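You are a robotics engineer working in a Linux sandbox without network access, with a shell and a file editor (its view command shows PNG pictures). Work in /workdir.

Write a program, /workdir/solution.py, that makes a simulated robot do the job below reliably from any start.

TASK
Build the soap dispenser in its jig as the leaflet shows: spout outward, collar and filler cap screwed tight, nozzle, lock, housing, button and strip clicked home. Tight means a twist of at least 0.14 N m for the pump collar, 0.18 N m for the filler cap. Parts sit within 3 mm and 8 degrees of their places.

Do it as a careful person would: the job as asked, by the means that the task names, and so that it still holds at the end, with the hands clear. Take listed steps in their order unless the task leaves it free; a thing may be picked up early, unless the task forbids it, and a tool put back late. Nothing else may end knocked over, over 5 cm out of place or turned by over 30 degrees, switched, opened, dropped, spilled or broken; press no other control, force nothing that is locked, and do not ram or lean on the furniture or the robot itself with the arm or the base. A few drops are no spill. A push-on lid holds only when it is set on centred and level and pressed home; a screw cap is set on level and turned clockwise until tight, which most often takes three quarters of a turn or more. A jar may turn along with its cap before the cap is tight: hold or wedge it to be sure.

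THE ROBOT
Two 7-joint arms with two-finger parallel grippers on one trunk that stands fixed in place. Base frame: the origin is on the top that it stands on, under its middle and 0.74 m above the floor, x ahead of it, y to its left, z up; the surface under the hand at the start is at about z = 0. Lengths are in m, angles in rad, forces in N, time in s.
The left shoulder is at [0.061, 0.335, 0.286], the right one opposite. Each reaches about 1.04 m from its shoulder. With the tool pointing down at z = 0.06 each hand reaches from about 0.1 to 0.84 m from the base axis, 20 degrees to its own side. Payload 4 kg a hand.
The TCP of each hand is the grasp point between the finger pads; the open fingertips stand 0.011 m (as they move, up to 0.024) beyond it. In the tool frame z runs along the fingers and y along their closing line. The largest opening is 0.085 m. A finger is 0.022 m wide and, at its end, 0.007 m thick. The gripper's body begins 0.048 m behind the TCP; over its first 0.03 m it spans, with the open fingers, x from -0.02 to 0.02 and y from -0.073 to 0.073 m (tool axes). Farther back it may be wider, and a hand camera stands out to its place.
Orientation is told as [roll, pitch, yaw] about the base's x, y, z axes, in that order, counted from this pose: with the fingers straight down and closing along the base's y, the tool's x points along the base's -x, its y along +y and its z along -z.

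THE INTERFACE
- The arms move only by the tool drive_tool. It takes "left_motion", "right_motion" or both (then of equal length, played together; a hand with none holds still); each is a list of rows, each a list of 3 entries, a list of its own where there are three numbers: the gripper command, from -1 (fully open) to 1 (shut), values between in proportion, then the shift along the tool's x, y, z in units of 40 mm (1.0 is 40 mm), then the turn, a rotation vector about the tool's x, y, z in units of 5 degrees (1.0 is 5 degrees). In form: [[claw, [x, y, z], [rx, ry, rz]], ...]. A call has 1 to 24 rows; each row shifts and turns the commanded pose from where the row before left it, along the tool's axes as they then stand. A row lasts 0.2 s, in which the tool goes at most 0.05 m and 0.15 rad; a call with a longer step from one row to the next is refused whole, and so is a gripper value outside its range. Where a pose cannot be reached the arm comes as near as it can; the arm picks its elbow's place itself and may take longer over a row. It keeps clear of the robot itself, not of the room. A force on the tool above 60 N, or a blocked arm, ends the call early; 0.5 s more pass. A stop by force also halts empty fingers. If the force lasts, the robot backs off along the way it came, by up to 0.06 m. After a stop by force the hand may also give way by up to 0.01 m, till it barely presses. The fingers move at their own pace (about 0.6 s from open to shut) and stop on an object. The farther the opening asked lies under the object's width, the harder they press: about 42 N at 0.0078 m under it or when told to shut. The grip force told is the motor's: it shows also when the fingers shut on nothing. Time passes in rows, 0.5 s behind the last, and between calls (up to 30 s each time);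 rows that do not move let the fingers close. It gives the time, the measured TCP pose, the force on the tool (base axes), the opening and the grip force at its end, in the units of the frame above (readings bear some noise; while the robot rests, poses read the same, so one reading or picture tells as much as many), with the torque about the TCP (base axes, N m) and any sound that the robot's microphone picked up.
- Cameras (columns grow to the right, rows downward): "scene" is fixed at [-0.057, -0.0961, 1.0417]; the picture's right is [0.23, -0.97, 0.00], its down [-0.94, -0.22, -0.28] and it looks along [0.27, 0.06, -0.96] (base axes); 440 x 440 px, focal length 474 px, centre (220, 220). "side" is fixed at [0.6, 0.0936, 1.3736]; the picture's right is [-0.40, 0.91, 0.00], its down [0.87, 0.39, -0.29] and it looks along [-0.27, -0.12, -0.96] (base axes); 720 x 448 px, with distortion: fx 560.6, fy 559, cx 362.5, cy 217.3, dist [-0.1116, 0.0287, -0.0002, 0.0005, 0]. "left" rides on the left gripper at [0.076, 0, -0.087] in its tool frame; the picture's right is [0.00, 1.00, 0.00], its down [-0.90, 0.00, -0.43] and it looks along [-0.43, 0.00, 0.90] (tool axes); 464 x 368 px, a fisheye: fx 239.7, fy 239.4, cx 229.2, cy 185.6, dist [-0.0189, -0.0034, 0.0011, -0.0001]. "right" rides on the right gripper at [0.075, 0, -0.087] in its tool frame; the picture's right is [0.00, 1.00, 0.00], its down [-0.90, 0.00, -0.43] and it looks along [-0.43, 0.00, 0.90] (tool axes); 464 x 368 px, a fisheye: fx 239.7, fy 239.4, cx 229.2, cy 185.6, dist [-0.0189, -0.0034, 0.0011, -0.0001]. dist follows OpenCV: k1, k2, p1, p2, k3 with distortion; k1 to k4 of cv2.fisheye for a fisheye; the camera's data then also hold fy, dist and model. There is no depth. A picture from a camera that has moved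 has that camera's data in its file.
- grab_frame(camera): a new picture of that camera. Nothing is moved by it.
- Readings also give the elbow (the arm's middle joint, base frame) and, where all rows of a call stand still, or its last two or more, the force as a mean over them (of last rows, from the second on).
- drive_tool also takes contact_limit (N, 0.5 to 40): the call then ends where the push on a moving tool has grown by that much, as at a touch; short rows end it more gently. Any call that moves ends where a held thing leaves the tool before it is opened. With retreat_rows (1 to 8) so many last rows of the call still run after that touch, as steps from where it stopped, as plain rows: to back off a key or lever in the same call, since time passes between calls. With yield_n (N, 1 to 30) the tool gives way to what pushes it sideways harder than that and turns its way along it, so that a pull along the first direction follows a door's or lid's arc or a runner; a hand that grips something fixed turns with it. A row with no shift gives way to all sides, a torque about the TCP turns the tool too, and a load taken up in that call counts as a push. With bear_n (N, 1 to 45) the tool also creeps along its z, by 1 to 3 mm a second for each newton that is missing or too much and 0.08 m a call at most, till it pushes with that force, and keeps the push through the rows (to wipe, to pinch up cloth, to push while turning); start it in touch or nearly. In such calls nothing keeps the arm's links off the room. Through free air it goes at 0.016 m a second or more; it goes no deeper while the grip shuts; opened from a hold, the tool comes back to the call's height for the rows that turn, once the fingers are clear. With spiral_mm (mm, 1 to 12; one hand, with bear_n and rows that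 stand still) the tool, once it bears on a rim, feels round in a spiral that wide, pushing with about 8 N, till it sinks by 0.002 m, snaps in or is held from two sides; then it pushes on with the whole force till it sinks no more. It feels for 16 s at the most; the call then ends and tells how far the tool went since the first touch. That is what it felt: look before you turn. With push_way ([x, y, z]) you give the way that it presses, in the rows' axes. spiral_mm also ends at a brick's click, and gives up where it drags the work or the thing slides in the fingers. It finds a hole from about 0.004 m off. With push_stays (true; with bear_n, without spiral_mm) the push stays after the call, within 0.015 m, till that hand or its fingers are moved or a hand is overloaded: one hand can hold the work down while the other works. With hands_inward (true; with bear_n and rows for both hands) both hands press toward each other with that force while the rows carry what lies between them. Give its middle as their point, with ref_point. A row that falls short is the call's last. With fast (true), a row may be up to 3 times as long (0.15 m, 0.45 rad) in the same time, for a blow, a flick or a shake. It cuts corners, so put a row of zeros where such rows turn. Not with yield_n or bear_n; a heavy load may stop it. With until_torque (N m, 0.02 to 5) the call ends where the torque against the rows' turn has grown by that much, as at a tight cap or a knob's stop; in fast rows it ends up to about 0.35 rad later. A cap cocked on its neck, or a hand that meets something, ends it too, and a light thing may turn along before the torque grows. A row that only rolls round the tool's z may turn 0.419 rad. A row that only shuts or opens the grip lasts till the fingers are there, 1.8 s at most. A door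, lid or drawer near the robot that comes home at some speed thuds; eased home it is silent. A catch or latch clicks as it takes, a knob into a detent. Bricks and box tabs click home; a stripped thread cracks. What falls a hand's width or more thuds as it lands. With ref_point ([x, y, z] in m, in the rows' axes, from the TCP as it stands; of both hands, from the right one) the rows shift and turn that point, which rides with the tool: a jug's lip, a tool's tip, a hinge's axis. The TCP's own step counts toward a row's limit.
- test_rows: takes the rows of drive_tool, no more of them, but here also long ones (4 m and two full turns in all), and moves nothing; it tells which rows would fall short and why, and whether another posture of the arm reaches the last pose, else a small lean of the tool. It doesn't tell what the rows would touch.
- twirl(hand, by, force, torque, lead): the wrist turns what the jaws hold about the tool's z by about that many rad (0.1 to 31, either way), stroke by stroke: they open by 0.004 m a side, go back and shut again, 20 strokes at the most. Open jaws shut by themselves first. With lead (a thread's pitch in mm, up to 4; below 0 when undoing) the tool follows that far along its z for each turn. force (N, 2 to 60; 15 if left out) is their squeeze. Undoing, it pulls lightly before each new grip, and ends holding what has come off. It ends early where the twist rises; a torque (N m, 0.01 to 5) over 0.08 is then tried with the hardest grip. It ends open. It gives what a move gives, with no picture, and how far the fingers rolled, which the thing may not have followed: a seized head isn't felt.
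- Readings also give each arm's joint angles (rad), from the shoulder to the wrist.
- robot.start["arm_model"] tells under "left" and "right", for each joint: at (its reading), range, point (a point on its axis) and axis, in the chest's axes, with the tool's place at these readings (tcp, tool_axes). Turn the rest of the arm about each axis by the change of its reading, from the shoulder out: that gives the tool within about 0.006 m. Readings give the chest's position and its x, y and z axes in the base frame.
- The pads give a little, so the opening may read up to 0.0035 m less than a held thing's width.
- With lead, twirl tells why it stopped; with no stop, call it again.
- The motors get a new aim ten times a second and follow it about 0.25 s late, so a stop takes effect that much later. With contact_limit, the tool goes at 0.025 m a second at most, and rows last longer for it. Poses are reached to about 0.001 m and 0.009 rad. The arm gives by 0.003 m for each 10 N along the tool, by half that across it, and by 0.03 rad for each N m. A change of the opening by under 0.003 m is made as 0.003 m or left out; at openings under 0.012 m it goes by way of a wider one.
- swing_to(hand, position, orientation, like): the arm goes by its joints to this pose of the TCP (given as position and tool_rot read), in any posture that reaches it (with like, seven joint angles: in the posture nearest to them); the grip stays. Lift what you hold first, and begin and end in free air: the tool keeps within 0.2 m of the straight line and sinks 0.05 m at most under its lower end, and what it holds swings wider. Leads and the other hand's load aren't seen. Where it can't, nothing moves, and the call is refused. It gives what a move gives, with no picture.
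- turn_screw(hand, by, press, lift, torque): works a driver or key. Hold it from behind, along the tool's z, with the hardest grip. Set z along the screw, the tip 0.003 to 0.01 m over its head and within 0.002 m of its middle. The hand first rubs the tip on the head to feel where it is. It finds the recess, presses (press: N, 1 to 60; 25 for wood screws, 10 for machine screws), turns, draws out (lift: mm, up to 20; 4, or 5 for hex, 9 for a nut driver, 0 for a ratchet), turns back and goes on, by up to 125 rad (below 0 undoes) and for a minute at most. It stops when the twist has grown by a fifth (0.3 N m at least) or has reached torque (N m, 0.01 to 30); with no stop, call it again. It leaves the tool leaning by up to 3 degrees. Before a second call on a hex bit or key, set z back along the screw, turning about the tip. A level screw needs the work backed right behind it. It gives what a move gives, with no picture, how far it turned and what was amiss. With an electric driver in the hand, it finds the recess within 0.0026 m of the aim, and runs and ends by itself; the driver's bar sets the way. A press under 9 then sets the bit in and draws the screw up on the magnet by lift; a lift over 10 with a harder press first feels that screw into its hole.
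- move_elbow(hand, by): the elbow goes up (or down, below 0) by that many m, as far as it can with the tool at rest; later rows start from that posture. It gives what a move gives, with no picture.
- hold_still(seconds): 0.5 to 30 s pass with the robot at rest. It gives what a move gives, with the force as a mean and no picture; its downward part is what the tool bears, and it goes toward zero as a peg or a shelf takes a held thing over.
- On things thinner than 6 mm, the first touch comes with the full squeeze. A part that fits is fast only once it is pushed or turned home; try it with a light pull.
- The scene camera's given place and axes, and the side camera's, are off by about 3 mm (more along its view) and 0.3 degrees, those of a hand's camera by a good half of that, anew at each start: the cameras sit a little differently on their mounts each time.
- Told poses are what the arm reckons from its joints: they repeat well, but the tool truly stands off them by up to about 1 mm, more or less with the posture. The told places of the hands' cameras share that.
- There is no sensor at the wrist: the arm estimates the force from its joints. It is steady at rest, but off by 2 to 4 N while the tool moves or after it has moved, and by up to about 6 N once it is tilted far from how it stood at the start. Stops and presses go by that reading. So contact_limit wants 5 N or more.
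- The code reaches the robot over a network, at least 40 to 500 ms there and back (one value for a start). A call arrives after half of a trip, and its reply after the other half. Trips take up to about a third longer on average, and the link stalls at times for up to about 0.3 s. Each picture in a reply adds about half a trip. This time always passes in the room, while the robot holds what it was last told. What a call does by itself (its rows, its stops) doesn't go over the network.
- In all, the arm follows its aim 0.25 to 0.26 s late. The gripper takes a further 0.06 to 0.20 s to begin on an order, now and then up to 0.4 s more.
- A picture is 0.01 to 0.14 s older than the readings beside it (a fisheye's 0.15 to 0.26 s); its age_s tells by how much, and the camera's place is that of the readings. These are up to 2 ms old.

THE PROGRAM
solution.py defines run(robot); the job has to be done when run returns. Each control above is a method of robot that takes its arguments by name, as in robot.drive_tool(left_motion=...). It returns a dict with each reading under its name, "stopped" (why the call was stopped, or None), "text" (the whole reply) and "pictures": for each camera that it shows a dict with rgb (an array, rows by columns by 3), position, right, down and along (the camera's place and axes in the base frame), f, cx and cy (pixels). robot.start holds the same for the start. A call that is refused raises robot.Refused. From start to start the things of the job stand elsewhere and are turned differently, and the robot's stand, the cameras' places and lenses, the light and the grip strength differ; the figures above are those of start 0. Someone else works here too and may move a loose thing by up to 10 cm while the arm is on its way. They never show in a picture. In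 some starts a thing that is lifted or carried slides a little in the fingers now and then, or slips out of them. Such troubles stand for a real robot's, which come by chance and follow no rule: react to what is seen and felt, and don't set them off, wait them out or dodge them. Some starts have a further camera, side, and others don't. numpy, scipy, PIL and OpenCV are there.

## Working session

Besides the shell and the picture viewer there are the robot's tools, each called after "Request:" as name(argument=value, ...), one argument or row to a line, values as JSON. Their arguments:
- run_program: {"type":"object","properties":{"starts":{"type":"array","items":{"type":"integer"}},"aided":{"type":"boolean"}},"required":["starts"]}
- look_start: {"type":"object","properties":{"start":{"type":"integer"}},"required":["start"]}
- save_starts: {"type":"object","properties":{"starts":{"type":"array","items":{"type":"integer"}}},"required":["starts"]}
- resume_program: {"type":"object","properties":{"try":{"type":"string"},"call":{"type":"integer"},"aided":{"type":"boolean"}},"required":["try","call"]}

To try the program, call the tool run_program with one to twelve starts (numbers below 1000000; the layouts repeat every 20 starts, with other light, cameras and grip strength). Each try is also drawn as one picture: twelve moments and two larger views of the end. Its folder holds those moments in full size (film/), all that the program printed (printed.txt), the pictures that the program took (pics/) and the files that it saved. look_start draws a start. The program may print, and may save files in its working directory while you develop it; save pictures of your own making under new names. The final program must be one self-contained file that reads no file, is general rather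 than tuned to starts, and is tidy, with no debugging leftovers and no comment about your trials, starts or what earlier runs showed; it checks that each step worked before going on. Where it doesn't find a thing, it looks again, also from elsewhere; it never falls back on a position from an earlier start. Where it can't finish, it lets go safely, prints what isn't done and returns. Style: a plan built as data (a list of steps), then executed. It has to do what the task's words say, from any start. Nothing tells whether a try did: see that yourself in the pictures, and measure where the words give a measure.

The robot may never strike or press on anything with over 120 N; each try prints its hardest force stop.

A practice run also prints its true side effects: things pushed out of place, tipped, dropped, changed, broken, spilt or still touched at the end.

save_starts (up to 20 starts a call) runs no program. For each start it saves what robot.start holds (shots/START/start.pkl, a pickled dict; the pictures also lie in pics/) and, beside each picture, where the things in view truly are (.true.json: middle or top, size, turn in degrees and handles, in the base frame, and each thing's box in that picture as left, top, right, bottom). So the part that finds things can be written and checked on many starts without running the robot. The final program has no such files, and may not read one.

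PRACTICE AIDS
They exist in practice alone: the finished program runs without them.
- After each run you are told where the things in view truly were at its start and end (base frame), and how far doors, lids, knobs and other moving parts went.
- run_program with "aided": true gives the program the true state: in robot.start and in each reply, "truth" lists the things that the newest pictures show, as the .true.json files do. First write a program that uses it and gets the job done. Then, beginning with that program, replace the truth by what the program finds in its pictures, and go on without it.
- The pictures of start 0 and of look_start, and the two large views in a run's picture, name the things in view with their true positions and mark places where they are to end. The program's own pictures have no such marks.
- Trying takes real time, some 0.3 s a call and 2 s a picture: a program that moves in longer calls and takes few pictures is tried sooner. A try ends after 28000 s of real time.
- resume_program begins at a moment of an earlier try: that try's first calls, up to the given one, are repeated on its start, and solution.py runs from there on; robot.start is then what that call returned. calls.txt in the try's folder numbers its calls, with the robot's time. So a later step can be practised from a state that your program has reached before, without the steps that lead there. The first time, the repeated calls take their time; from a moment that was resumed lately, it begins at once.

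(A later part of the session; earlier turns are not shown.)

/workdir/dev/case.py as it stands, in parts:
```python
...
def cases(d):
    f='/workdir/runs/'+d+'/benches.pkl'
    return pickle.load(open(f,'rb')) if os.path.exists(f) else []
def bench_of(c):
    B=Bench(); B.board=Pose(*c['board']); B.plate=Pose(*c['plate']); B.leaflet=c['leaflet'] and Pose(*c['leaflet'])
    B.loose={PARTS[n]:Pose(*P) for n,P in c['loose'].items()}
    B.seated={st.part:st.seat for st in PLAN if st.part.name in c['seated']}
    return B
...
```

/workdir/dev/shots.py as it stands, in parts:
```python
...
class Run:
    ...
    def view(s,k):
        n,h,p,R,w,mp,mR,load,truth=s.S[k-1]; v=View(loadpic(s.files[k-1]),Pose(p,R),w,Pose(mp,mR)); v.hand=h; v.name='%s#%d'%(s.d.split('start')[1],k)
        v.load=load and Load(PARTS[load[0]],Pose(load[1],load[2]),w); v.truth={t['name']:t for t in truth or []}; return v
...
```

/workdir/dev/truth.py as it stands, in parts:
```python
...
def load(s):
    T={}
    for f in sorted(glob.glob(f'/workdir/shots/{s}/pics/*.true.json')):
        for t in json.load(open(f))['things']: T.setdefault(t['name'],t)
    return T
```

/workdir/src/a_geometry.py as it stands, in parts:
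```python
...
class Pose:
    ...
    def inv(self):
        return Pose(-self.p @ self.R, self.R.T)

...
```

```bash
cd /workdir; cat src/k_scout.py src/g_bench.py
```

```text
# ---------------------------------------------------------------- looking

SURVEY = [("right", 0.45, -0.3), ("right", 0.19, -0.3), ("right", 0.19, -0.06), ("right", 0.45, -0.06),
          ("left", 0.45, 0.38), ("left", 0.19, 0.38), ("left", 0.19, 0.16), ("left", 0.45, 0.16)]
SURVEY_SHIFTS = [(0, 0, 0), (-0.05, 0.05, 0.03), (0.04, -0.05, 0.02)]
SURVEY_HEIGHT, JIG_HEIGHT, CLOSE_HEIGHT = 0.3, 0.16, 0.11
AWKWARD = [(0.04, 25 * DEG), (0.08, 30 * DEG), (-0.03, -15 * DEG), (0.06, 45 * DEG), (-0.06, -30 * DEG)]
STRAIGHT_ABOVE = [(0.07, 0.0), (0.03, 0.0), (-0.02, 0.0)] + AWKWARD
ASLANT = [(0.0, 0.0), (0.04, 0.0), (-0.04, 0.0)] + AWKWARD
SURE, CLEAR_LEAD = 1.0, 0.15


class Scout:
    """Takes the cameras to things and keeps the bench up to date."""

    def __init__(self, mover):
        self.mover, self.bench = mover, mover.bench
        self.surveys = 0
        self.refuted = {}
        self.record = []

    def nearer_arm(self, point):
        return self.mover.take("left" if point[1] > 0 else "right")

    def survey(self):
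        """Views of the whole workplace with the arms that took them, each time from other places."""
        shift, found = SURVEY_SHIFTS[self.surveys % len(SURVEY_SHIFTS)], []
        self.surveys += 1
        for hand, x, y in SURVEY:
            arm = self.mover.take(hand)
            pose = Pose((x, y, SURVEY_HEIGHT), pointing_down(np.pi)).moved(shift)
            if self.mover.admits(arm, pose) and self.mover.reach(arm, pose):
                found.append((arm, arm.look()))
        return found

    def rolled(self, arm, height, yaws):
        """Views of the jig from over its middle, with the wrist rolled to each yaw that it can have."""
        views = []
        for yaw in yaws:
            pose = Pose(self.bench.board.p + UP * height, pointing_down(SIDES[arm.hand] * yaw * DEG))
            if self.mover.admits(arm, pose):
                if not views:
                    self.mover.travel(arm, pose)
                arm.swing(pose, inverse(arm.hand, pose))
                views.append(arm.look())
        return views

    def view_jig(self):
        """Views of the jig from its two ends; they are always taken from the same places, so as to be compared."""
        arm = self.nearer_arm(self.bench.board.p)
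        arm.jaws(FULL_OPENING)
        return self.rolled(arm, JIG_HEIGHT, (90, 270))

    def get_bearings(self):
        """Finds the jig and the leaflet, calibrates both cameras on the jig, and finds the parts."""
        bench, seen = self.bench, self.survey()
        views = [view for _, view in seen]
        bench.board = bench.plate = find_jig(views)
        bench.leaflet = find_leaflet(views, bench.board)
        for hand in reversed(SIDES):
            arm = self.mover.take(hand)
            around = self.rolled(arm, CLOSE_HEIGHT, (-10, 75, 160, 245))
            if len(around) < 3:
                raise Trouble("the hands cannot look at the jig from all sides")
            arm.mount, bench.board, bench.plate = calibrate(around, bench.board)
        for arm, view in seen:
            view.set_mount(arm.mount)
        bench.leaflet = find_leaflet(views, bench.board)
        take_stock(bench, [Spotter(view, bench) for view in views])
        self.record = self.view_jig()

    def look_from(self, arm, poses):
        """A view from the first of the poses that the hand gets to, or None."""
        for pose in islice((pose for pose in poses if self.mover.admits(arm, pose)), 8):
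            if self.mover.reach(arm, pose):
                return arm.look()
        return None

    def overhead(self, arm, point, yaw, least, vantages=STRAIGHT_ABOVE):
        """A close view of a point: by this hand, from the first vantage and at this yaw, as far as there is room."""
        turns = sorted(np.arange(-150, 181, 30) * DEG, key=abs)
        poses = [Pose(point * [1, 1, 0], rot_z(yaw + turn)) @ Pose((aside, 0, least + rise), pointing_down(0, lean))
                 for (aside, lean), turn, rise in product(vantages, turns, (0, 0.015, 0.03, 0.045, 0.06, 0.08))]
        for hand in [arm.hand] if arm.load else [arm.hand, other_hand(arm.hand)]:
            view = self.look_from(self.mover.take(hand), poses)
            if view:
                return view
        raise Trouble("no camera can get close to it")

    def jig_spotters(self):
        return [Spotter(view, self.bench, before) for view, before in zip(self.view_jig(), self.record)]

    def sweeps(self, part, surveys):
        """Sets of views in which to look for a part: round its last place, on the jig, and then everywhere."""
        bench, place = self.bench, self.bench.astray.pop(part, None)
        if place is not None:
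            yield [Spotter(self.overhead(self.nearer_arm(place), place, np.pi, JIG_HEIGHT), bench)]
        if part in bench.upset:
            yield self.jig_spotters()
        for _ in range(surveys):
            spotters = [Spotter(view, bench) for _, view in self.survey()]
            bench.loose = {other: pose for other, pose in bench.loose.items()
                           if other in bench.upset or np.isnan(verdict(spotters, other, pose))}
            yield spotters

    def search(self, part, surveys):
        """Looks for a part whose place is not known; whether it was found."""
        for spotters in self.sweeps(part, surveys):
            take_stock(self.bench, spotters)
            log('search', part.name, len(spotters), 'missing', [p.name for p in self.bench.missing()])
            if part in self.bench.loose:
                return True
            places = leftovers(self.bench, spotters, part)[:2]
            if any(self.examine(self.nearer_arm(place), part, place) for place in places):
                return True
        return False

    def find(self, part):
        """Makes sure of a part's place, and looks for others that have gone astray, as they may be in the way."""
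        bench = self.bench
        for other in list(bench.astray):
            if other is not part and other in bench.missing():
                self.search(other, surveys=1)
        if part not in bench.loose and not self.search(part, surveys=len(SURVEY_SHIFTS)):
            raise Trouble("it is nowhere to be seen")

    def inspect(self, arm, part, yaw):
        """Takes a loose part's exact pose; false if it is not where it was thought to be."""
        bench = self.bench
        middle = bench.loose[part](part.shape.middle)
        if part not in bench.upset:
            view = self.overhead(arm, middle, yaw, CLOSE_HEIGHT)
            take_stock(bench, [Spotter(view, bench)])
            if part not in bench.loose or length(bench.loose[part](part.shape.middle) - middle) > 0.02:
                return False
            fits = close_fits(view, bench, part)
            merit, pose = self.likeliest(part, fits)
            log('inspect', part.name, np.array([f[0] for f in fits]), error(part, pose))
            if merit > SURE and (part.mirrors or all(rival < merit - CLEAR_LEAD for rival, _ in fits[1:])):
                bench.note(part, pose)
                return True
        return self.review(arm, part)

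    def review(self, arm, part):
        """Forgets a loose part's pose and takes it anew; whether the part is there."""
        self.bench.lose(part)
        return self.examine(arm, part, self.bench.astray[part])

    def likeliest(self, part, fits):
        """The best fit, leaving out those with the ends the way round that the fingers have found wrong."""
        refuted = self.refuted.get(part, np.zeros(3))
        return next((fit for fit in fits if fit[1].R[:, 2] @ refuted < 0.8), fits[0])

    def examine(self, arm, part, place):
        """Looks at a place from three sides for a part that may lie any way up; whether it is there."""
        bench = self.bench
        near_jig = Room(BOARD.blocks(bench.board)).gap(place[None] * [1, 1, 0]) < 0.03
        spotters = self.jig_spotters() if near_jig else []
        for yaw in np.array([60, 180, 300]) * DEG * SIDES[arm.hand]:
            view = self.overhead(arm, place, yaw, 0.08 + part.shape.size.max() / 2, ASLANT)
            spotters.append(Spotter(view, bench))
        for spotter in spotters:
            spotter.strike_parts(bench.loose.items())
        fits = Locator(spotters, bench, part).fits(place)
        merit, pose = self.likeliest(part, fits)
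        log('examine', part.name, len(spotters), place, np.array([f[0] for f in fits[:4]]), error(part, pose))
        if not merit > SURE - 0.1 * bench.doubts(part, place):
            bench.mistaken.append((part, place))
            return False
        bench.note(part, pose)
        bench.astray.pop(part, None)
        bench.upset.add(part)
        return True

    def beside_jig(self, arm, over):
        """A view of a seat and of the load, which hangs over the mat beside the jig, turned as it is over the seat."""
        board, reach = self.bench.board, 0.075 + length(arm.load.part.shape.high[:2])
        near = np.sign(arm.aim.p[0] - board.p[0])
        poses = [Pose([board.p[0] + side * reach, over.p[1], rise], over.R).moved(-back * over.R[:, 0])
                 for side, rise, back in product((near, -near), np.arange(0.05, 0.2, 0.015), (0.04, 0.0))]
        return self.look_from(arm, poses) or self.overhead(arm, over.p, over.yaw, 0.085)

    def seat(self, view, step, others):
        """A part's pose in its seat, by the edges of the assembly and then by those of the part that takes it."""
        bench = self.bench
        others = [(BOARD, bench.board)] + others
        plate, fit = settle([view], bench.plate, bench.assembly(), play(2, 2, yaw=0.9), play(2, 2, 1, yaw=1.1), others)
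        log('   plate', (plate.p - bench.plate.p) / MM, plate.yaw / DEG, 'sup', fit.support, fit.count)
        if fit.support < 0.2:
            raise Trouble("the assembly does not look as it should")
        bench.plate = Pose(plate.p * [1, 1, 0], plate.R)
        if step.host:
            home = bench.seated[step.host]
            others += [(shape, plate @ pose) for shape, pose in bench.assembly() if shape is not step.host.shape]
            host, _ = settle([view], plate @ home, [(step.host.shape, Pose())],
                             play(), play(0.5, 0.5, yaw=0.3), others)
            plate = host @ home.inv()
        return Pose(plate(step.seat.p) * [1, 1, 0] + UP * step.seat.p[2], plate.R)

    def in_place(self, views, step):
        """Whether the jig has changed, since it was last recorded, where a part shows in its seat, if it does."""
        part, home = step.part, self.bench.plate @ step.seat
        changed = []
        for view, before in zip(views, self.record):
            tracing = Tracing(view, home, [(part.shape, Pose())], self.bench.fixtures(), spacing=1.5)
            near = cv2.dilate(view.changes(before), np.ones((3, 3), np.uint8))
            changed += list(view.lookup(near, view.project(home(tracing.points))) > 0)
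        log('   in place', part.name, sum(changed) / (len(changed) + 1e-9), len(changed), error(part, home))
        return len(changed) < 20 or np.mean(changed) > 0.25

    def confirm(self, step):
        """Records the jig with a part in its seat, unless the part is missed there and found somewhere else."""
        bench, part, views = self.bench, step.part, self.view_jig()
        del bench.seated[part]
        if not self.in_place(views, step):
            bench.drop(part, bench.plate(step.seat.p))
            if self.search(part, surveys=1) and not bench.lies_in(step):
                raise Trouble("it is not in its seat")
        bench.loose.pop(part, None)
        bench.astray.pop(part, None)
        bench.seated[part], self.record = step.seat, views


def in_hand(view, load, spans, spreads):
    """A load as the view shows it, moved along and about its own axes, and how well it fits."""
    pose, fit = settle([view], view.tool @ load.pose, [(load.part.shape, Pose())], spans, spreads)
    return Load(load.part, view.tool.inv() @ pose, load.width), fit.support


def spun(view, bench, load):
    """A load, turned as its outline against the mat shows it if it is one that can spin in the fingers."""
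    if not load.part.spins:
        return load
    spotter = Spotter(view, bench)
    poses = [load.pose.changed(play(yaw=turn)) for turn in sorted(range(-36, 37, 2), key=abs)]
    rough = max(poses, key=lambda pose: spotter.filling(load.part, view.tool @ pose))
    return in_hand(view, Load(load.part, rough, load.width), play(), play(0.2, 0.2, 0.2, yaw=3))[0]


# ---------------------------------------------------------------- what is known of the workplace

class Bench:
    """The jig, the leaflet and the parts: loose ones in the base frame, seated ones in the plate's.

    upset: the parts that may lie any way up; astray: where parts were last before they went missing;
    mistaken: the places where a close look did not bear a part out.
    """

    def __init__(self):
        self.board = self.plate = self.leaflet = None
        self.loose, self.seated, self.astray = {}, {}, {}
        self.upset, self.mistaken = set(), []

    def note(self, part, pose):
        """Records where a part was seen; one on the mat that seems to stick in the jig is moved out of it."""
        room, points = Room(BOARD.blocks(self.board)), pose(part.shape.points)
        shifts = lattice((-0.005, 0.005), (-0.005, 0.005), (0, 0), MM)[::2] * (points[:, 2].min() < 0.003)
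        shift = max(shifts, key=lambda shift: min(0.0, room.gap(points + shift)) - 0.5 * length(shift))
        self.loose[part] = pose.moved(shift)

    def lose(self, part):
        self.astray[part] = self.loose.pop(part)(part.shape.middle)

    def drop(self, part, place):
        self.astray[part] = place
        self.upset.add(part)

    def doubts(self, part, place):
        return sum(other is part and length((spot - place)[:2]) < 0.025 for other, spot in self.mistaken)

    def missing(self):
        return [part for part in KIT if part not in self.loose and part not in self.seated]

    def lies_in(self, step):
        """Whether a loose part rests in its seat."""
        pose, home = self.loose[step.part], self.plate @ step.seat
        turned = step.part.ways and abs(wrap(pose.yaw - home.yaw, 2 * np.pi / step.part.ways)) > 6 * DEG
        return length(pose.p - home.p) < 0.004 and pose.tilt < 8 * DEG and not turned

    def owns(self, point):
        """Whether a place lies on this workplace, and not on the neighbour's."""
        x, y, _ = self.board.inv()(point)
        return x < 0.375 and OWN_SIDE[0] < y < OWN_SIDE[1]

    def assembly(self):
        return [(PLATE, Pose())] + [(part.shape, pose) for part, pose in self.seated.items()]

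    def fixtures(self):
        found = [(ROBOT, Pose())]
        if self.board is not None:
            found += [(BOARD, self.board)] + [(shape, self.plate @ pose) for shape, pose in self.assembly()]
        return found + ([] if self.leaflet is None else [(LEAFLET, self.leaflet)])

    def things(self, but=None):
        return self.fixtures() + [(part.shape, pose) for part, pose in self.loose.items() if part is not but]

    def blocks(self, but=None):
        blocks = [block for shape, pose in self.things(but) for block in shape.blocks(pose)]
        if self.board is not None:
            blocks += [Block(self.board @ block.pose, block.half) for block in SURROUNDINGS]
        return blocks
```

```bash
cd /workdir; cat src/l_work.py src/m_plan.py; cat src/f_parts.py
```

```text
# ---------------------------------------------------------------- fitting the parts

CLICK_FORCE = 30.0
TWIST = 0.33
NUDGES = np.array([(0, 0, 0), (0, 1, 0), (0, -1, 0), (1, 0, 0), (-1, 0, 0),
                   (1, 1.5, 0), (-1, -1.5, 0), (1, -1.5, 0), (-1, 1.5, 0), (0, 2.8, 0), (0, -2.8, 0)]) * MM
ATTEMPTS = 15


class Step:
    """One part and how it is fastened; lengths in mm.

    at: its underside's place on the plate; meets: the height above that at which it can first touch;
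    free: the height down to which it goes without force; host: the part that takes it;
    feel: the push, in N, that shows that it is held up; spread: how far the jaws open to let it go;
    lead: its thread's pitch.
    """

    def __init__(self, part, how, at, meets, free, host=None, feel=11.0, spread=12, lead=0.0):
        self.part, self.how, self.host, self.feel, self.lead = part, how, host, feel, lead
        self.seat = Pose(np.array(at) * MM)
        self.meets, self.free, self.spread = meets * MM, free * MM, spread * MM


class Worker:
    """Carries out the steps."""

    def __init__(self, robot):
        self.rig, self.bench = Rig(robot), Bench()
        self.mover = Mover(self.rig, self.bench)
        self.scout, self.planner = Scout(self.mover), Planner(self.mover)
        self.regrips = []

    def persist(self, what, action, *arguments):
        """Tries an action till it works; each new attempt begins with free hands."""
        for attempt in range(ATTEMPTS):
            try:
                if attempt:
                    self.free_hands()
                action(*arguments)
                return True
            except Trouble as trouble:
                print(f"{what}: {trouble}")
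                log('TROUBLE', what, trouble)
        return False

    def free_hands(self):
        """Lifts the hands clear, and sets down what they hold."""
        for arm in self.rig.arms.values():
            arm.rest()
            arm.aim = arm.pose
            if arm.load and not arm.holds:
                self.abandon(arm, 0.0)
            elif arm.holds and not arm.load:
                arm.jaws(arm.width + 0.012)
            self.mover.rise(arm, 0.13 - arm.aim.p[2])
            if arm.load:
                self.set_aside(arm)

    def set_aside(self, arm):
        """Sets a load down on a roomy spot or, if there is none, gently on whatever lies below it."""
        for lean in (righting(arm.load, 0.0) or 0.0, *LEANS):
            hold = setting_down(arm.load, lean)[0]
            goal = hold and self.planner.landing(Traveller.of(arm), hold)[1]
            if goal:
                self.put(arm, goal)
                return
        self.lower(arm, arm.aim, -arm.aim.p[2], 3.5)
        self.abandon(arm, 0.08)

    def abandon(self, arm, rise):
        """Opens the hand and notes where its load is to be looked for."""
        self.bench.drop(arm.load.part, (arm.pose @ arm.load.pose)(arm.load.part.shape.middle))
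        self.let_go(arm, arm.load.width + 0.012, rise)

    def withdraw(self):
        self.free_hands()
        for hand in SIDES:
            self.mover.park(hand)

    def fit(self, step):
        """Brings a part into its seat and fastens it, and then looks whether it is there."""
        if step.part not in self.bench.seated:
            arm = self.fetch(step)
            if arm:
                home = self.insert(arm, step, self.line_up(arm, step))
                getattr(self, step.how)(arm, step, home)
            self.bench.seated[step.part] = step.seat
        self.scout.confirm(step)
        self.planner.tried.clear()

    def fetch(self, step):
        """The arm that holds a part ready for its seat, after standing it up or freeing it if need be.

        None if the part has fallen into its seat and needs no fastening.
        """
        bench, scout, planner = self.bench, self.scout, self.planner
        for _ in range(8):
            scout.find(step.part)
            if step.how == "leave" and bench.lies_in(step):
                del bench.loose[step.part]
                return None
            seat = bench.plate @ step.seat
            rough = planner.choose(step.part, seat, SIDES)
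            if rough is None:
                there = scout.review(scout.nearer_arm(bench.loose[step.part].p), step.part)
                if there and planner.choose(step.part, seat, SIDES) is None:
                    self.drag(step.part)
                raise Trouble("the fingers could not get at it")
            arm = self.mover.take(rough.hand)
            if not scout.inspect(arm, rough.load.part, rough.tool.yaw) or step.part not in bench.loose:
                continue
            grip = planner.choose(step.part, seat, [arm.hand])
            if grip is None or grip.load.part is not rough.load.part or bench.lies_in(step) and step.how == "leave":
                planner.tried.append((arm.hand, rough.tool))
                continue
            self.pick(self.mover.take(arm.hand), grip)
            if grip.landing is None:
                return arm
            self.put(arm, grip.landing)
        raise Trouble("it could not be made ready")

    def pick(self, arm, grip):
        bench, part, width = self.bench, grip.load.part, grip.load.width
        log('pick', part.name, arm.hand, 'moving' if grip.landing else '', grip.tool.p, grip.tool.yaw / DEG, 180 - grip.tool.tilt / DEG, grip.opening, width)
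        self.planner.tried.append((arm.hand, grip.tool))
        arm.jaws(grip.opening)
        clear = max(0.04, HEADROOM + 0.004 - lowest(grip.tool, width)[0])
        self.mover.travel(arm, self.mover.over(arm, grip.tool, clear))
        arm.go(grip.tool, step=0.005, contact_limit=10)
        arm.jaws(max(0.0, width - (min(part.squeeze, 0.0034) if grip.landing else part.squeeze)))
        log('   width', arm.width, width, arm.reading('gripper_force'), (arm.pose.p - grip.tool.p) / MM)
        load, support = Load(part, grip.load.pose.moved(arm.pose.inv()(grip.tool.p) * [1, 0, 1]), width), 1.0
        if arm.grips(width) and grip.landing is None:
            view = arm.look()
            load, support = in_hand(view, spun(view, bench, load), play(y=1.5), play(0.3, 0.5, 0.7))
            log('   held', (load.pose.p - grip.load.pose.p) / MM, 'sup', support, error(part, arm.pose @ load.pose))
        if not arm.grips(width) or support < 0.15:
            if arm.holds and not arm.grips(width) and part.mirrors:
                self.scout.refuted[part] = bench.loose[part].R[:, 2]
            self.let_go(arm, grip.opening, clear)
            raise Trouble("the fingers did not close on it as expected")
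        del bench.loose[part]
        self.scout.refuted.pop(part, None)
        arm.load, arm.clicked = load, False
        self.mover.rise(arm, 0.02)

    def drag(self, part):
        """Presses lightly on a part that is hemmed in and draws it into the open, if there is a way."""
        drag = self.planner.dragging(part)
        log('drag', part.name, drag and (drag.hand, np.round(drag.tool.p, 3), round(drag.tool.yaw / DEG), round(180 - drag.tool.tilt / DEG), np.round(drag.shift / MM)))
        if drag is None:
            return
        arm = self.mover.take(drag.hand)
        self.planner.tried.append((arm.hand, drag.tool))
        arm.jaws(0.0)
        self.mover.travel(arm, self.mover.over(arm, drag.tool, HEADROOM))
        arm.go(drag.tool.raised(0.005), step=0.005, contact_limit=10)
        arm.clicked = False
        self.lower(arm, drag.tool, -0.006, 6, stride=0.001)
        self.bench.loose[part] = self.bench.loose[part].moved(drag.shift)
        arm.go(arm.aim.moved(drag.shift), step=0.003, contact_limit=15)
        self.mover.rise(arm, HEADROOM)
        arm.jaws(FULL_OPENING)

    def put(self, arm, goal):
        """Lowers a load till the mat bears it, and lets go."""
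        part, pose = arm.load.part, goal @ arm.load.pose
        self.planner.tried.append((arm.hand, goal))
        self.mover.travel(arm, goal.raised(LANDING_HEIGHT))
        self.lower(arm, goal, -0.008, 3.5)
        self.ease(arm)
        self.bench.loose[part] = part.dropped(pose)
        self.let_go(arm, arm.width + 0.014, goal.p[2] + APPROACH - arm.aim.p[2])

    @staticmethod
    def ease(arm):
        """Takes the push off."""
        arm.go(Pose(arm.pose.p - UP * MM, arm.pose.R).at_least(arm.aim.p[2]), step=0.004)

    def let_go(self, arm, opening, rise):
        arm.load = None
        arm.jaws(opening)
        self.mover.rise(arm, rise)

    def line_up(self, arm, step):
        """Brings the part just over its seat, and gives the tool's pose at which it is home."""
        def seat_in(view):
            return self.scout.seat(view, step, [(step.part.shape, view.tool @ arm.load.pose)])

        view = self.scout.beside_jig(arm, self.bench.plate @ step.seat @ arm.load.pose.inv())
        seen, support = in_hand(view, spun(view, self.bench, arm.load), play(y=4), play(0.8, 0.5, 0.4))
        log('   beside', support, (seen.pose.p - arm.load.pose.p) / MM, error(step.part, arm.pose @ arm.load.pose))
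        if support > 0.27 and length((seen.pose.p - arm.load.pose.p)[::2]) < 0.0015:
            arm.load.pose = arm.load.pose.towards(seen.pose, 0.6)
        elif self.regrips.count(step) < 2:
            self.regrips.append(step)
            raise Trouble("it seems to have shifted in the fingers")
        seat = seat_in(view)
        self.mover.travel(arm, (seat @ arm.load.pose.inv()).raised(step.meets + 0.006))
        view = arm.look()
        arm.load = spun(view, self.bench, arm.load)
        again = seat_in(view)
        log('   again', (again.p - seat.p) / MM, 'pose', (arm.pose.p - arm.aim.p) / MM, error(step.part, arm.pose @ arm.load.pose))
        return seat.towards(again, 0.6) @ arm.load.pose.inv()

    @staticmethod
    def lower(arm, home, depth, most, stride=0.002, steady=False):
        """Lowers the aim step by step to a depth, till the push grows too much or a catch clicks; gives the height.

        A push bends the arm aside; if steady, the aim makes up for that.
        """
        idle, height = arm.force[2], arm.aim.p[2] - home.p[2]
        trace = []
        while height > depth + 1e-4 and arm.force[2] - idle < most and not arm.clicked:
            height = max(depth, height - stride)
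            shift = np.clip((arm.aim.p - arm.pose.p) * [1, 1, 0], -0.004, 0.004)
            tilt = np.clip(turn_vector(arm.aim.R @ arm.pose.R.T) * [1, 1, 0], -0.04, 0.04)
            arm.go(Pose(home.p + steady * shift + UP * height, rot_about(steady * tilt) @ home.R), step=0.001)
            trace.append('%.0f:%.1f[%.1f,%.1f](%.0f,%.0f,%.0f)' % (height / MM, *((arm.pose.p - home.p)[[2, 0, 1]] / MM), *arm.force))
            if steady and arm.pose.p[2] < home.p[2] - 0.002:
                break
        log('     ', ' '.join(trace), 'CLICK' * arm.clicked)
        return arm.pose.p[2] - home.p[2]

    def insert(self, arm, step, home):
        """Lowers the part into its seat; where it stands on a rim, it is tried a little to the side."""
        for nudge in NUDGES:
            aim = home.moved(nudge)
            arm.go(aim.raised(arm.aim.p[2] - aim.p[2]), step=0.001)
            height = self.lower(arm, aim, step.free - 0.003, step.feel, 0.002 + 0.001 * (step.feel > 8))
            if arm.clicked or height < min(step.free + 0.0025, step.meets - 0.0015):
                return aim
            arm.go(aim.raised(height + 0.003), step=0.004)
        raise Trouble("it does not go into its seat")

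    def leave(self, arm, step, home):
        self.ease(arm)
        self.let_go(arm, step.part.width + step.spread, 0.04)

    def press(self, arm, home):
        """Pushes straight down from where the hand is till a catch clicks."""
        self.lower(arm, Pose([*arm.pose.p[:2], home.p[2]], home.R), -0.022, CLICK_FORCE, steady=True)

    def click(self, arm, step, home):
        """Pushes the part home in the grip or, if it slides in the grip, with the fingertips."""
        self.press(arm, home)
        self.bench.drop(step.part, home.p)
        self.leave(arm, step, home)
        if not arm.clicked:
            opening = max(0.0, step.part.width - 0.028)
            top = Pose([*home.p[:2], step.seat.p[2] + step.part.shape.high[2] + tip_depth(opening)], home.R)
            arm.go(top.raised(step.meets + 0.01), step=0.01)
            arm.jaws(opening)
            self.press(arm, top)
            arm.go(top.raised(0.03), step=0.005)
        if not arm.clicked:
            raise Trouble("it does not click home")

    def twirl(self, arm, **how):
        reply = self.rig.call("twirl", hand=arm.hand, force=20, **how)
        arm.aim = arm.pose
        log('   twirl', reply.get('fingers rolled'), reply['stopped'], arm.pose.p, arm.width, arm.joints)
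        return abs(reply["fingers rolled"]), "twist" in (reply["stopped"] or "")

    def screw(self, arm, step, home):
        """Turns the part till it is tight; one that jams early is cocked, and is undone again."""
        load, arm.load, thread = arm.load, None, 2 * np.pi * step.free / MM / step.lead
        self.bench.drop(step.part, home.p)
        turned, tight = 0.0, False
        while not tight and turned < 2.5 * thread:
            more, tight = self.twirl(arm, by=24, torque=TWIST, lead=step.lead)
            turned += max(more, 1.0)
        if tight and turned < 0.6 * thread:
            self.twirl(arm, by=-turned - np.pi, lead=-step.lead)
            tight = False
        self.let_go(arm, load.width + step.spread, 0.04)
        if not tight:
            raise Trouble("it does not screw down tight")


# ---------------------------------------------------------------- the job

PLAN = [
    Step(SEAL, "leave", (0, 9.6, 14), meets=8, free=7, spread=3.1),
    Step(LOCK, "click", (0, -113.4, 14), meets=12.6, free=7),
    Step(NOZZLE, "click", (0, 112.8, 14), meets=9, free=5),
    Step(BODY, "leave", (0, 70.3, 14), meets=12.2, free=0),
    Step(VALVE, "leave", (0, 70.3, 19), meets=35, free=25, host=BODY),
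    Step(SPRING, "leave", (0, 70.3, 22), meets=32, free=22, host=BODY, feel=6),
    Step(PISTON, "leave", (0, 70.3, 43), meets=11, free=0, host=BODY),
    Step(COLLAR, "screw", (0, 70.3, 43), meets=28, free=6, host=PISTON, lead=2.0),
    Step(HOUSING, "click", (0, 70.3, 14), meets=25, free=2),
    Step(BUTTON, "click", (0, 70.3, 72.5), meets=11, free=1, host=PISTON),
    Step(TANK, "leave", (0, -32.4, 24), meets=13.4, free=0, feel=5),
    Step(STRIP, "click", (0, -9.8, 64), meets=4.3, free=1, host=TANK),
    Step(SIEVE, "leave", (0, -73.9, 66.3), meets=13, free=0, host=TANK),
    Step(CAP, "screw", (0, -73.9, 72.5), meets=15, free=5.5, host=TANK, lead=2.5),
]


def run(robot):
    worker = Worker(robot)
    todo = list(PLAN)
    if worker.persist("arms", worker.mover.draw_in) and worker.persist("jig", worker.scout.get_bearings):
        while todo and worker.persist(todo[0].part.name, worker.fit, todo[0]):
            todo.pop(0)
    worker.persist("hands", worker.withdraw)
    print("Not done: " + ", ".join(step.part.name for step in todo) if todo else "The dispenser is built.")


# ---------------------------------------------------------------- the workplace and the kit, in mm

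ROBOT = Shape(post(53, 0, 85), brick(96, 32, 75, 130, (-24, 0, 0)), brick(111, 30, 100, 1200, (-89, 0, 0)),
              *[post(50, 0, 340, at=(60, 330 * side, 0)) for side in SIDES.values()])
BOARD = Shape(brick(56, 150, 0, 10), Solid([(34.7, 10), (39.7, 10), (39.7, 16), (34.7, 16)], box=(0, 92)),
              *[post(3.9, 10, 11.5, at=(46 * i, 140.4 * j, 0)) for i, j in CORNERS])
PLATE = Shape(brick(33, 125, 10, 14),
              Solid([(25.5, 14), (29.7, 14), (29.7, 37.4), (27.9, 37.4), (25.5, 33)], (0, -32.35, 0), (0, 37.6)),
              brick(25.5, 3, 14, 24, (0, -77, 0)),
              Solid([(17.4, 14), (26, 14), (26, 19.8), (23.2, 26.2), (19.25, 26.2), (17.4, 21.8)],
                    (0, 70.3, 0), (0, 0)),
              Solid([(8.1, 14), (11.4, 14), (11.4, 26.6), (8.9, 26.6), (8.1, 24.5)], (0, -113.4, 0)),
              Solid([(0, 14), (3.8, 14), (3.8, 21.5), (3.1, 23), (0, 23)], (0, 112.8, 0)),
              Solid([(0, 14), (5.6, 14), (5.6, 21), (5.0, 22), (0, 22)], (0, 9.6, 0)))
LEAFLET_FACE = brick(149, 210, -3, 0, (74.5, 0, 134.5), rot_y(-60 * DEG))
LEAFLET = Shape(LEAFLET_FACE, brick(96.5, 210, 0, 4, (96.5, 0, 0)), brick(50, 210, 0, 150, (143, 0, 0)))
SURROUNDINGS = [upright_block((0.375, 1), (-2, 2), (0, 2)), upright_block((-1, 1), (0.61, 1), (0, 2)),
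                upright_block((0.15, 1), (-1, -0.42), (0, 0.28))]
MAT = upright_block((-2, 2), (-2, 2), (-1, 0))
OWN_SIDE = (-0.37, 0.6)


class Part:
    """A part, in a frame on its underside whose x is the line on which the fingers close on it.

    tone: its colour as View.tone tells it; ways: how many ways round it fits, 0 if it is round;
    width: what the pads span; tip: the fingertips' height on it; squeeze: how much less the jaws are told;
    lying: how else it may be laid out, as (tilt, spin); pinches: how it is taken to be moved, the best way first,
    as (middle, axis, width); rights: the tilt from which it rocks back onto its foot;
    reversible: it fits either way up; spins: the pads do not set its turn, which matters; mirrors: it is shiny.
    """

    def __init__(self, name, solids, tone, ways, width, tip, squeeze=10, lying=(), pinches=(),
                 rights=20, reversible=False, spins=False, mirrors=False):
        self.name, self.shape, self.tone = name, Shape(*solids), np.array(tone)
        self.ways, self.width, self.tip, self.squeeze = ways, width * MM, tip * MM, squeeze * MM
        self.turns = [Pose(R=rot_z(a)) for a in np.linspace(0, 2 * np.pi, ways or 24, endpoint=False)]
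        self.pinches = [(np.array(middle) * MM, axis, span * MM)
                        for middle, axis, span in pinches or [((0, 0, tip + 4), 0, width)]]
        self.rights, self.reversible, self.spins, self.mirrors = rights * DEG, reversible, spins, mirrors
        self.rests = [self.resting(tilt * DEG, spin * DEG) for tilt, spin in [(0, 0), *lying]]

    def outline(self, pose):
        """The points that span what shows of the part; on its side, a shiny one mirrors the mat at its flanks."""
        return self.shape.points * ([0.8, 0.8, 1] if self.mirrors and abs(pose.R[2, 2]) < 0.7 else 1)

    def resting(self, tilt, spin):
        pose = Pose(R=rot_x(tilt) @ rot_z(spin))
        return pose.moved(-np.r_[pose(self.shape.middle)[:2], pose(self.shape.points)[:, 2].min()])

    @cached_property
    def sides(self):
        """The different rests into which the part can fall."""
        found = []
        for up in -self.shape.undersides:
            rest = self.resting(np.arccos(np.clip(up[2], -1, 1)), np.arctan2(*up[:2]) * (self.ways > 0))
            if not (self.reversible and up[2] < -0.9) and all((rest @ turn).R[2] @ other.R[2] < 0.985
                                                              for turn, other in product(self.turns, found)):
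                found.append(rest)
        return found

    def tidied(self, pose):
        """The same pose, but a round part has its x level and a reversible one its top up."""
        up = pose.R[:, 2] * (-1 if self.reversible and pose.tilt > np.pi / 2 + 0.01 else 1)
        tilt, yaw = np.arccos(np.clip(up[2], -1, 1)), np.arctan2(up[0], -up[1])
        axes = pose.R if self.ways else rot_z(yaw) @ rot_x(tilt)
        return Pose(pose(self.shape.middle), axes) @ Pose(-self.shape.middle)

    def dropped(self, pose):
        """Where the part comes to rest when it is let go on the mat."""
        down = -UP if pose.tilt < self.rights else min(self.shape.undersides, key=lambda way: way @ pose.R[2])
        axis = np.cross(UP, pose.R @ down)
        rest = self.tidied(Pose(R=rot_about(unit(axis) * np.arctan2(length(axis), -down @ pose.R[2])) @ pose.R))
        return rest.moved(np.r_[(pose(self.shape.middle) - rest(self.shape.middle))[:2],
                                -rest(self.shape.points)[:, 2].min()])


SEAL = Part("tank seal", [post(11.8, 0, 10, 6.2)], (0.61, -0.55, 0.05), 0, 22.4, 6, squeeze=1,
            pinches=[((0, 0, 8), 0, 22.9), ((0, 0, 5), 2, 10)], reversible=True)
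LOCK = Part("lock barrel", [Solid([(0, 0), (7.9, 0), (7.9, 26), (9.9, 26), (9.9, 32), (2.7, 32), (2.7, 26), (0, 26)])],
            (0.2, 0.1, 0.25), 0, 19.7, 23, lying=[(85.6, 0)],
            pinches=[((0, 0, 29), 0, 19.7), ((0, 0, 16), 2, 32), ((0, 0, 13), 0, 15.8)], mirrors=True)
NOZZLE = Part("soap nozzle", [Solid([(4, 0), (7.4, 0), (7.4, 25), (0, 25), (0, 10), (4, 10)]),
                              post(3.6, 0, 19, at=(0, 0, 19), turn=rot_x(-np.pi / 2))],
              (0.18, 0.13, -0.5), 1, 14.8, 12, lying=[(90, 101), (90, -101)],
              pinches=[((0, 5.8, 19), 1, 26.4), ((0, 0, 12.5), 2, 25), ((0, 0, 16), 0, 14.8), ((0, 0, 5), 0, 14.8)],
              spins=True)
BODY = Part("pump body", [brick(17.1, 17.1, 0, 27), post(12.4, 27, 39.5, 8.8)], (0.24, 0.09, 0.5), 4, 33.9, 16,
            pinches=[((0, 0, 18), 0, 33.9), ((0, 0, 35), 0, 24.8), ((0, 0, 8), 0, 33.9),
                     ((0, 0, 19.8), 2, 39.5)])
VALVE = Part("check valve", [Solid([(0, 0), (8.4, 0), (8.4, 3), (4.1, 3), (4.1, 19.5), (0, 19.5)])],
             (1.1, 0.0, -0.2), 0, 8.1, 15, rights=38,
             pinches=[((0, 0, 10), 0, 8.1), ((0, 0, 16), 0, 8.1), ((0, 0, 1.5), 0, 16.8), ((0, 0, 9.7), 2, 20)])
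SPRING = Part("pump spring", [post(8, 0, 21, 6.2)], (0.2, 0.1, 0.0), 0, 15.9, 15, squeeze=2,
              pinches=[((0, 0, 15), 0, 15.9), ((0, 0, 10.5), 2, 21)], reversible=True)
PISTON = Part("blue piston", [Solid([(0, 0), (8.4, 0), (8.4, 9.5), (4, 9.5), (4, 38), (0, 38)])],
              (-0.27, 0.53, -0.15), 0, 8.1, 26,
              pinches=[((0, 0, 23), 0, 8.1), ((0, 0, 6), 0, 16.8), ((0, 0, 32), 0, 8.1), ((0, 0, 19), 2, 38.5)])
COLLAR = Part("pump collar", [Solid([(13, 0), (16.9, 0), (16.9, 14), (4.5, 14), (4.5, 12), (13, 12)])],
              (0.23, 0.11, 0.7), 0, 33.4, 3, pinches=[((0, 0, 7), 0, 33.4), ((0, 0, 7), 2, 14)])
HOUSING = Part("pump housing", [Solid([(26, 0), (29, 0), (29, 48), (0, 48), (0, 45), (26, 45)], box=(0, 0)),
                                post(5.8, 44.9, 48.1)], (0.2, 0.16, -0.5), 4, 58, 33,
               pinches=[((0, 0, 26), 0, 58), ((0, 0, 37), 0, 58), ((0, 0, 14), 0, 58), ((0, 0, 24), 2, 48)])
BUTTON = Part("push button", [Solid([(4.3, 0), (22, 0), (22, 13.5), (20.6, 15), (0, 15), (0, 10), (4.3, 10)])],
              (0.21, 0.14, 0.3), 0, 43.5, 3, pinches=[((0, 0, 7), 0, 43.5), ((0, 0, 7.5), 2, 15)])
TANK = Part("soap tank", [brick(25.1, 62.7, 0, 39.5), post(13.5, 39.5, 55.5, 9.3, at=(0, -41.5, 0)),
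                          post(2.6, 39.5, 44.5), post(2.6, 39.5, 44.5, at=(0, 45.3, 0))],
            (0.25, 0.11, 0.8), 1, 49.9, 24,
            pinches=[*[((0, y, 24), 0, 49.9) for y in (0, 25, -25)], ((0, -41.5, 51), 1, 27),
                     ((10, 22, 20), 2, 39.5), ((-10, 22, 20), 2, 39.5)])
STRIP = Part("front strip", [brick(14, 36, 0, 11), brick(11.3, 33.3, 10.8, 11.1)], (0.2, 0.15, 0.05), 2, 28.1, 3,
             pinches=[((0, 0, 6), 0, 28.1), ((0, 0, 6), 1, 72), ((0, 22, 6), 0, 28.1), ((0, 0, 5.5), 2, 11)])
SIEVE = Part("filler sieve", [Solid([(0, 0), (8.7, 0), (8.7, 14), (12.5, 14), (12.5, 21), (7.7, 21), (7, 3), (0, 3)])],
             (-0.33, -0.25, 0.05), 0, 24.6, 16,
             pinches=[((0, 0, 17.5), 0, 24.6), ((0, 0, 7), 0, 17.4), ((0, 0, 10.5), 2, 21.5)])
CAP = Part("filler cap", [Solid([(14.5, 0), (18.1, 0), (18.1, 18), (0, 18), (0, 15), (14.5, 15)])],
           (0.49, 0.28, 0.67), 0, 35.7, 6, pinches=[((0, 0, 9), 0, 35.7), ((0, 0, 9), 2, 18)])
KIT = [SEAL, LOCK, NOZZLE, BODY, VALVE, SPRING, PISTON, COLLAR, HOUSING, BUTTON, TANK, STRIP, SIEVE, CAP]
```

```bash
cd /workdir; cat dev/truthpose.py; cat dev/shots.py; python3 -c "
import pickle
print(pickle.load(open('/tmp/cases.pkl','rb')))"; ls runs | tail -20
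```

```text
import pickle, time
np.set_printoptions(suppress=True,linewidth=200)
LOG=open('log.txt','a')
def log(*a):
    print(*[np.round(x,4) if isinstance(x,np.ndarray) else (round(float(x),4) if isinstance(x,float) else x) for x in a],file=LOG,flush=True)
def true_pose(t):
    PARTS={p.name:p for p in KIT}
    n=t['name']; c=np.array(t['centre']); yaw=t['yaw']*DEG
    if n=='leaflet': return Pose(c*[1,1,0],rot_z(yaw+np.pi/2))@Pose([-0.097,0,0])
    if n=='back plate': return Pose(c*[1,1,0],rot_z(yaw+np.pi/2))
    sh=PARTS[n].shape; R=rot_z(yaw+np.pi/2)
    if t['tilt']>45: R=rot_z(yaw-(np.pi/2 if n=='soap nozzle' else np.pi))@rot_y(t['tilt']*DEG)@rot_z(np.pi if n=='soap nozzle' else 0)
    return Pose(c-R@sh.middle,R)
exec(open('/workdir/dev/vis.py').read())
import pickle,re
PARTS={p.name:p for p in KIT}
def log(*a): pass
def error(*a): return ''
class Run:
    def __init__(s,d):
        s.d=d if d.startswith('/') else '/workdir/runs/'+d; s.S=pickle.load(open(s.d+'/shots.pkl','rb')); s.files=sorted(glob.glob(s.d+'/pics/*.png'),key=lambda f:int(os.path.basename(f).split('_')[0])); s.files=[f for f in s.files if not os.path.basename(f).startswith('000_')]
        s.lines=[(int(l.split('/')[1]),l.split(' ',1)[1].strip()) for l in open(s.d+'/log.txt')]
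    def view(s,k):
        n,h,p,R,w,mp,mR,load,truth=s.S[k-1]; v=View(loadpic(s.files[k-1]),Pose(p,R),w,Pose(mp,mR)); v.hand=h; v.name='%s#%d'%(s.d.split('start')[1],k)
        v.load=load and Load(PARTS[load[0]],Pose(load[1],load[2]),w); v.truth={t['name']:t for t in truth or []}; return v
    def find(s,word): return [(k,t) for k,t in s.lines if t.startswith(word)]
    def jig(s):
        t=s.find('calib')[-1][1]; return Pose(np.array([float(x) for x in re.findall(r'\[([^\]]*)\]',t)[3].split()])*MM)
def crop(v,point,r,size=200,pix=()):
    return cv2.resize(draw(v,pix,size/2/r,(v.project(point),r)),(size,size))
def show(tiles,n): save('/workdir/pics/t.png',grid(tiles,n))
[('033_start502', 28), ('033_start502', 74), ('033_start502', 101), ('033_start502', 134), ('033_start502', 268), ('033_start502', 374), ('033_start502', 387), ('033_start503', 29), ('033_start503', 54), ('033_start507', 28), ('033_start507', 109), ('033_start507', 129), ('033_start507', 195), ('033_start507', 269), ('033_start507', 284), ('033_start507', 309), ('033_start509', 62), ('033_start509', 233), ('033_start509', 291), ('033_start509', 358), ('033_start509', 381), ('033_start509', 391), ('033_start509', 424), ('033_start509', 434), ('033_start510', 28), ('033_start510', 70), ('033_start510', 86), ('033_start510', 355), ('033_start510', 411), ('033_start510', 554), ('033_start510', 697), ('033_start510', 720), ('033_start510', 725), ('033_start510', 730), ('033_start516', 26), ('033_start516', 48)]
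031_start400
031_start401
031_start402
031_start403
031_start404
031_start405
031_start406
031_start407
031_start408
031_start409
031_start410
031_start411
032_start10
032_start7
033_start502
033_start503
033_start507
033_start509
033_start510
033_start516
```

```bash
cd /workdir; export OMP_NUM_THREADS=1 OPENBLAS_NUM_THREADS=1; cat > /tmp/tc.py <<'EOF'
exec(open('/workdir/dev/case.py').read())
L=pickle.load(open('/tmp/cases.pkl','rb'))
runs={}
for d,k in L:
    r=runs.setdefault(d,None) or Run(d); runs[d]=r
    c=[c for c in cases(d) if c['views'][-1]==k]
    if not c: print(d,k,'none'); continue
    c=c[0]; B=bench_of(c)
    name=c['part']
    V=[r.view(k) for k in c['views']]
    t=next((v.truth[name] for v in V[::-1] if name in v.truth),None)
    print(d,k,name,len(V),np.round(c['place'],3), t and (np.round(B.board.inv()(np.array(t['centre']))*1000,1), round(t['yaw']), round(t['tilt'])), sorted(c['seated']))
EOF
python3 /tmp/tc.py; cat dev/hooks.py
```

```text
033_start502 28 tank seal 5 [ 0.37 -0.03  0.01] (array([  7.1, -15.6,  19. ]), 131, 0) []
033_start502 74 tank seal 5 [ 0.36 -0.06  0.02] (array([  3. , -25.6,  19. ]), 130, 0) []
033_start502 101 lock barrel 5 [0.44 0.04 0.02] (array([74.2, 64.3, 16. ]), -153, 0) ['tank seal']
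033_start502 134 soap nozzle 5 [ 0.35 -0.01  0.01] (array([-11.9,   2.4,  25. ]), 179, 70) ['lock barrel', 'tank seal']
033_start502 268 soap nozzle 5 [ 0.35 -0.04  0.03] (array([-12.9,   0.4,  25. ]), 177, 76) ['lock barrel', 'tank seal']
033_start502 374 soap nozzle 5 [ 0.35 -0.04  0.02] (array([-12.9,  -8.6,  24. ]), 180, 90) ['lock barrel', 'tank seal']
033_start502 387 soap nozzle 5 [ 0.35 -0.03  0.01] (array([ -8.9, -11.6,  20. ]), 178, 90) ['lock barrel', 'tank seal']
033_start503 29 tank seal 5 [ 0.37 -0.1   0.01] (array([  2.6, -38. ,  19. ]), -14, 0) []
033_start503 54 lock barrel 5 [ 0.38 -0.09  0.01] (array([  9.6, -25. ,  23. ]), 150, 86) ['tank seal']
033_start507 28 tank seal 5 [ 0.42 -0.01  0.01] (array([ -0.4, -39.5,  19. ]), 168, 0) []
033_start507 109 lock barrel 5 [ 0.5  -0.    0.01] (array([ 81.6, -30.5,   9. ]), -39, 86) ['tank seal']
033_start507 129 soap nozzle 5 [ 0.42 -0.01  0.01] (array([  7.6, -38.5,  27. ]), -97, 0) ['lock barrel', 'tank seal']
033_start507 195 soap nozzle 5 [ 0.43 -0.03  0.02] (array([  7.5, -56.5,  27. ]), -97, 0) ['lock barrel', 'tank seal']
033_start507 269 soap nozzle 5 [ 0.43 -0.02  0.03] (array([  8.5, -61.5,  27. ]), -98, 0) ['lock barrel', 'tank seal']
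033_start507 284 soap nozzle 5 [ 0.41 -0.01  0.01] (array([ -9.5, -58.5,  20. ]), -72, 90) ['lock barrel', 'tank seal']
033_start507 309 soap nozzle 5 [ 0.43 -0.03  0.01] (array([  8.5, -58.5,  27. ]), -112, 0) ['lock barrel', 'tank seal']
033_start509 62 lock barrel 5 [0.33 0.   0.01] (array([ -0.1, -33.8,  23. ]), -1, 86) ['tank seal']
033_start509 233 lock barrel 5 [0.32 0.   0.02] (array([  0.9, -33.8,  23. ]), -2, 86) ['tank seal']
033_start509 291 soap nozzle 5 [0.31 0.01 0.01] (array([ -6. , -20.8,  20. ]), -142, 90) ['lock barrel', 'tank seal']
033_start509 358 soap nozzle 5 [ 0.31 -0.01  0.02] (array([ -5.1, -21.8,  20. ]), -144, 90) ['lock barrel', 'tank seal']
033_start509 381 soap nozzle 5 [ 0.31 -0.01  0.02] (array([ -6. , -18.8,  20. ]), -137, 90) ['lock barrel', 'tank seal']
033_start509 391 soap nozzle 5 [ 0.31 -0.01  0.02] (array([ -5. , -20.8,  20. ]), -130, 90) ['lock barrel', 'tank seal']
033_start509 424 soap nozzle 5 [ 0.32 -0.01  0.02] (array([  0.9, -26.8,  20. ]), -134, 90) ['lock barrel', 'tank seal']
033_start509 434 soap nozzle 5 [ 0.32 -0.02  0.02] (array([  6.9, -31.8,  20. ]), -130, 90) ['lock barrel', 'tank seal']
033_start510 28 tank seal 5 [0.41 0.02 0.01] (array([ -3.5, -14.5,  19. ]), 60, 0) []
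033_start510 70 tank seal 5 [ 0.41 -0.01  0.02] (array([ -3.5, -24.5,  19. ]), 62, 0) []
033_start510 86 lock barrel 5 [ 0.41 -0.02  0.01] (array([ -7.5, -53.5,  23. ]), 54, 86) ['tank seal']
033_start510 355 lock barrel 5 [ 0.41 -0.03  0.01] (array([ -7.5, -49.5,  23. ]), 61, 86) ['tank seal']
033_start510 411 lock barrel 5 [ 0.41 -0.01  0.01] (array([ -8.5, -42.5,  23. ]), 86, 86) ['tank seal']
033_start510 554 soap nozzle 5 [0.42 0.   0.01] (array([ -0.5, -32.5,  20. ]), -20, 90) ['lock barrel', 'tank seal']
033_start510 697 soap nozzle 5 [ 0.42 -0.03  0.01] (array([ -2.5, -40.5,  20. ]), -20, 90) ['lock barrel', 'tank seal']
033_start510 720 soap nozzle 5 [ 0.42 -0.    0.01] (array([ -2.5, -39.5,  20. ]), -22, 90) ['lock barrel', 'tank seal']
033_start510 725 soap nozzle 5 [ 0.42 -0.    0.01] (array([ -2.5, -38.5,  20. ]), -23, 90) ['lock barrel', 'tank seal']
033_start510 730 soap nozzle 5 [ 0.42 -0.04  0.01] (array([ -3.5, -43.5,  20. ]), -17, 90) ['lock barrel', 'tank seal']
033_start516 26 tank seal 5 [0.34 0.02 0.01] (array([-79.7,  39.2,   5. ]), -95, 180) []
033_start516 48 lock barrel 5 [ 0.41 -0.09  0.01] (array([ -5.8, -60. ,  28. ]), -155, 64) ['tank seal']


import pickle, time
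np.set_printoptions(suppress=True,linewidth=220)
LOG=open('log.txt','a'); TRUTH={}; NOW={'t':0,'n':0,'pics':0}; SHOTS=[]; HELD=[]
def log(*a):
    print('%d/%d/%.0f'%(NOW['n'],NOW['pics'],NOW['t']),*[np.round(x,3 if abs(x).max()<1 else 2) if isinstance(x,np.ndarray) else (round(float(x),4) if isinstance(x,float) else x) for x in a],file=LOG,flush=True)
def error(part,pose):
    t=TRUTH.get(part.name)
    if t is None: return ''
    return 'ERR %s tilt %s/%.0f yaw %.0f'%(np.round((pose(part.shape.middle)-t['centre'])/MM,1),t['tilt'],np.arccos(np.clip(pose.R[2,2],-1,1))/DEG,wrap(pose.yaw-(t['yaw']+90)*DEG,2*np.pi/(part.ways or 360))/DEG)
_call=Rig.call
def call(self,control,**k):
    r=_call(self,control,**k); NOW['n']+=1; NOW['t']=r.get('t',NOW['t'])
    if control=='grab_frame':
        NOW['pics']+=1; TRUTH.clear()
        for t in r.get('truth',[]): TRUTH[t['name']]=t
        a=self.arms[k['camera']]; SHOTS.append((NOW['n'],k['camera'],a.pose.p,a.pose.R,a.width,a.mount.p,a.mount.R,a.load and (a.load.part.name,a.load.pose.p,a.load.pose.R),r.get('truth')))
        pickle.dump(SHOTS,open('shots.pkl','wb'))
    elif control!='test_rows':
        for a in self.arms.values():
            if a.load: HELD.append((NOW['n'],NOW['t'],control,a.hand,a.load.part.name,a.pose.p,a.pose.R,a.width,a.force,a.load.pose.p,a.load.pose.R,a.joints,a.reading('gripper_force'),next((t for t in r.get('truth',[]) if t['name']==a.load.part.name),None)))
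        if 'left the tool' in r['text'] or NOW['n']%20==0: pickle.dump(HELD,open('held.pkl','wb'))
        e=' | '.join(l for l in r['text'].split('\n') if l and not l.startswith(('t:','left_','right_','chest','left joints','right joints','hardest press','stops so far')))
        if e: log('   >',control,e[:200])
    return r
Rig.call=call
BENCHES=[]
_li,_lf=Locator.__init__,Locator.fits
def li(self,spotters,bench,part): self.bench=bench; _li(self,spotters,bench,part)
def lf(self,place):
    bench,part,spotters=self.bench,self.part,self.spotters
    BENCHES.append(dict(pic=NOW['pics'],n=len(spotters),part=part.name,place=place,board=(bench.board.p,bench.board.R),plate=(bench.plate.p,bench.plate.R),leaflet=bench.leaflet and (bench.leaflet.p,bench.leaflet.R),
        loose={q.name:(P.p,P.R) for q,P in bench.loose.items()},seated=[q.name for q in bench.seated],views=[s.view.number for s in spotters],record=RECORD[-1]))
    pickle.dump(BENCHES,open('benches.pkl','wb'))
    return _lf(self,place)
Locator.__init__,Locator.fits=li,lf
_look=Arm.look
def look(self):
    v=_look(self); v.number=NOW['pics']; return v
Arm.look=look
RECORD=[[]]
_js=Scout.jig_spotters
def jig_spotters(self):
    RECORD.append([v.number for v in self.record]); return _js(self)
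Scout.jig_spotters=jig_spotters
```

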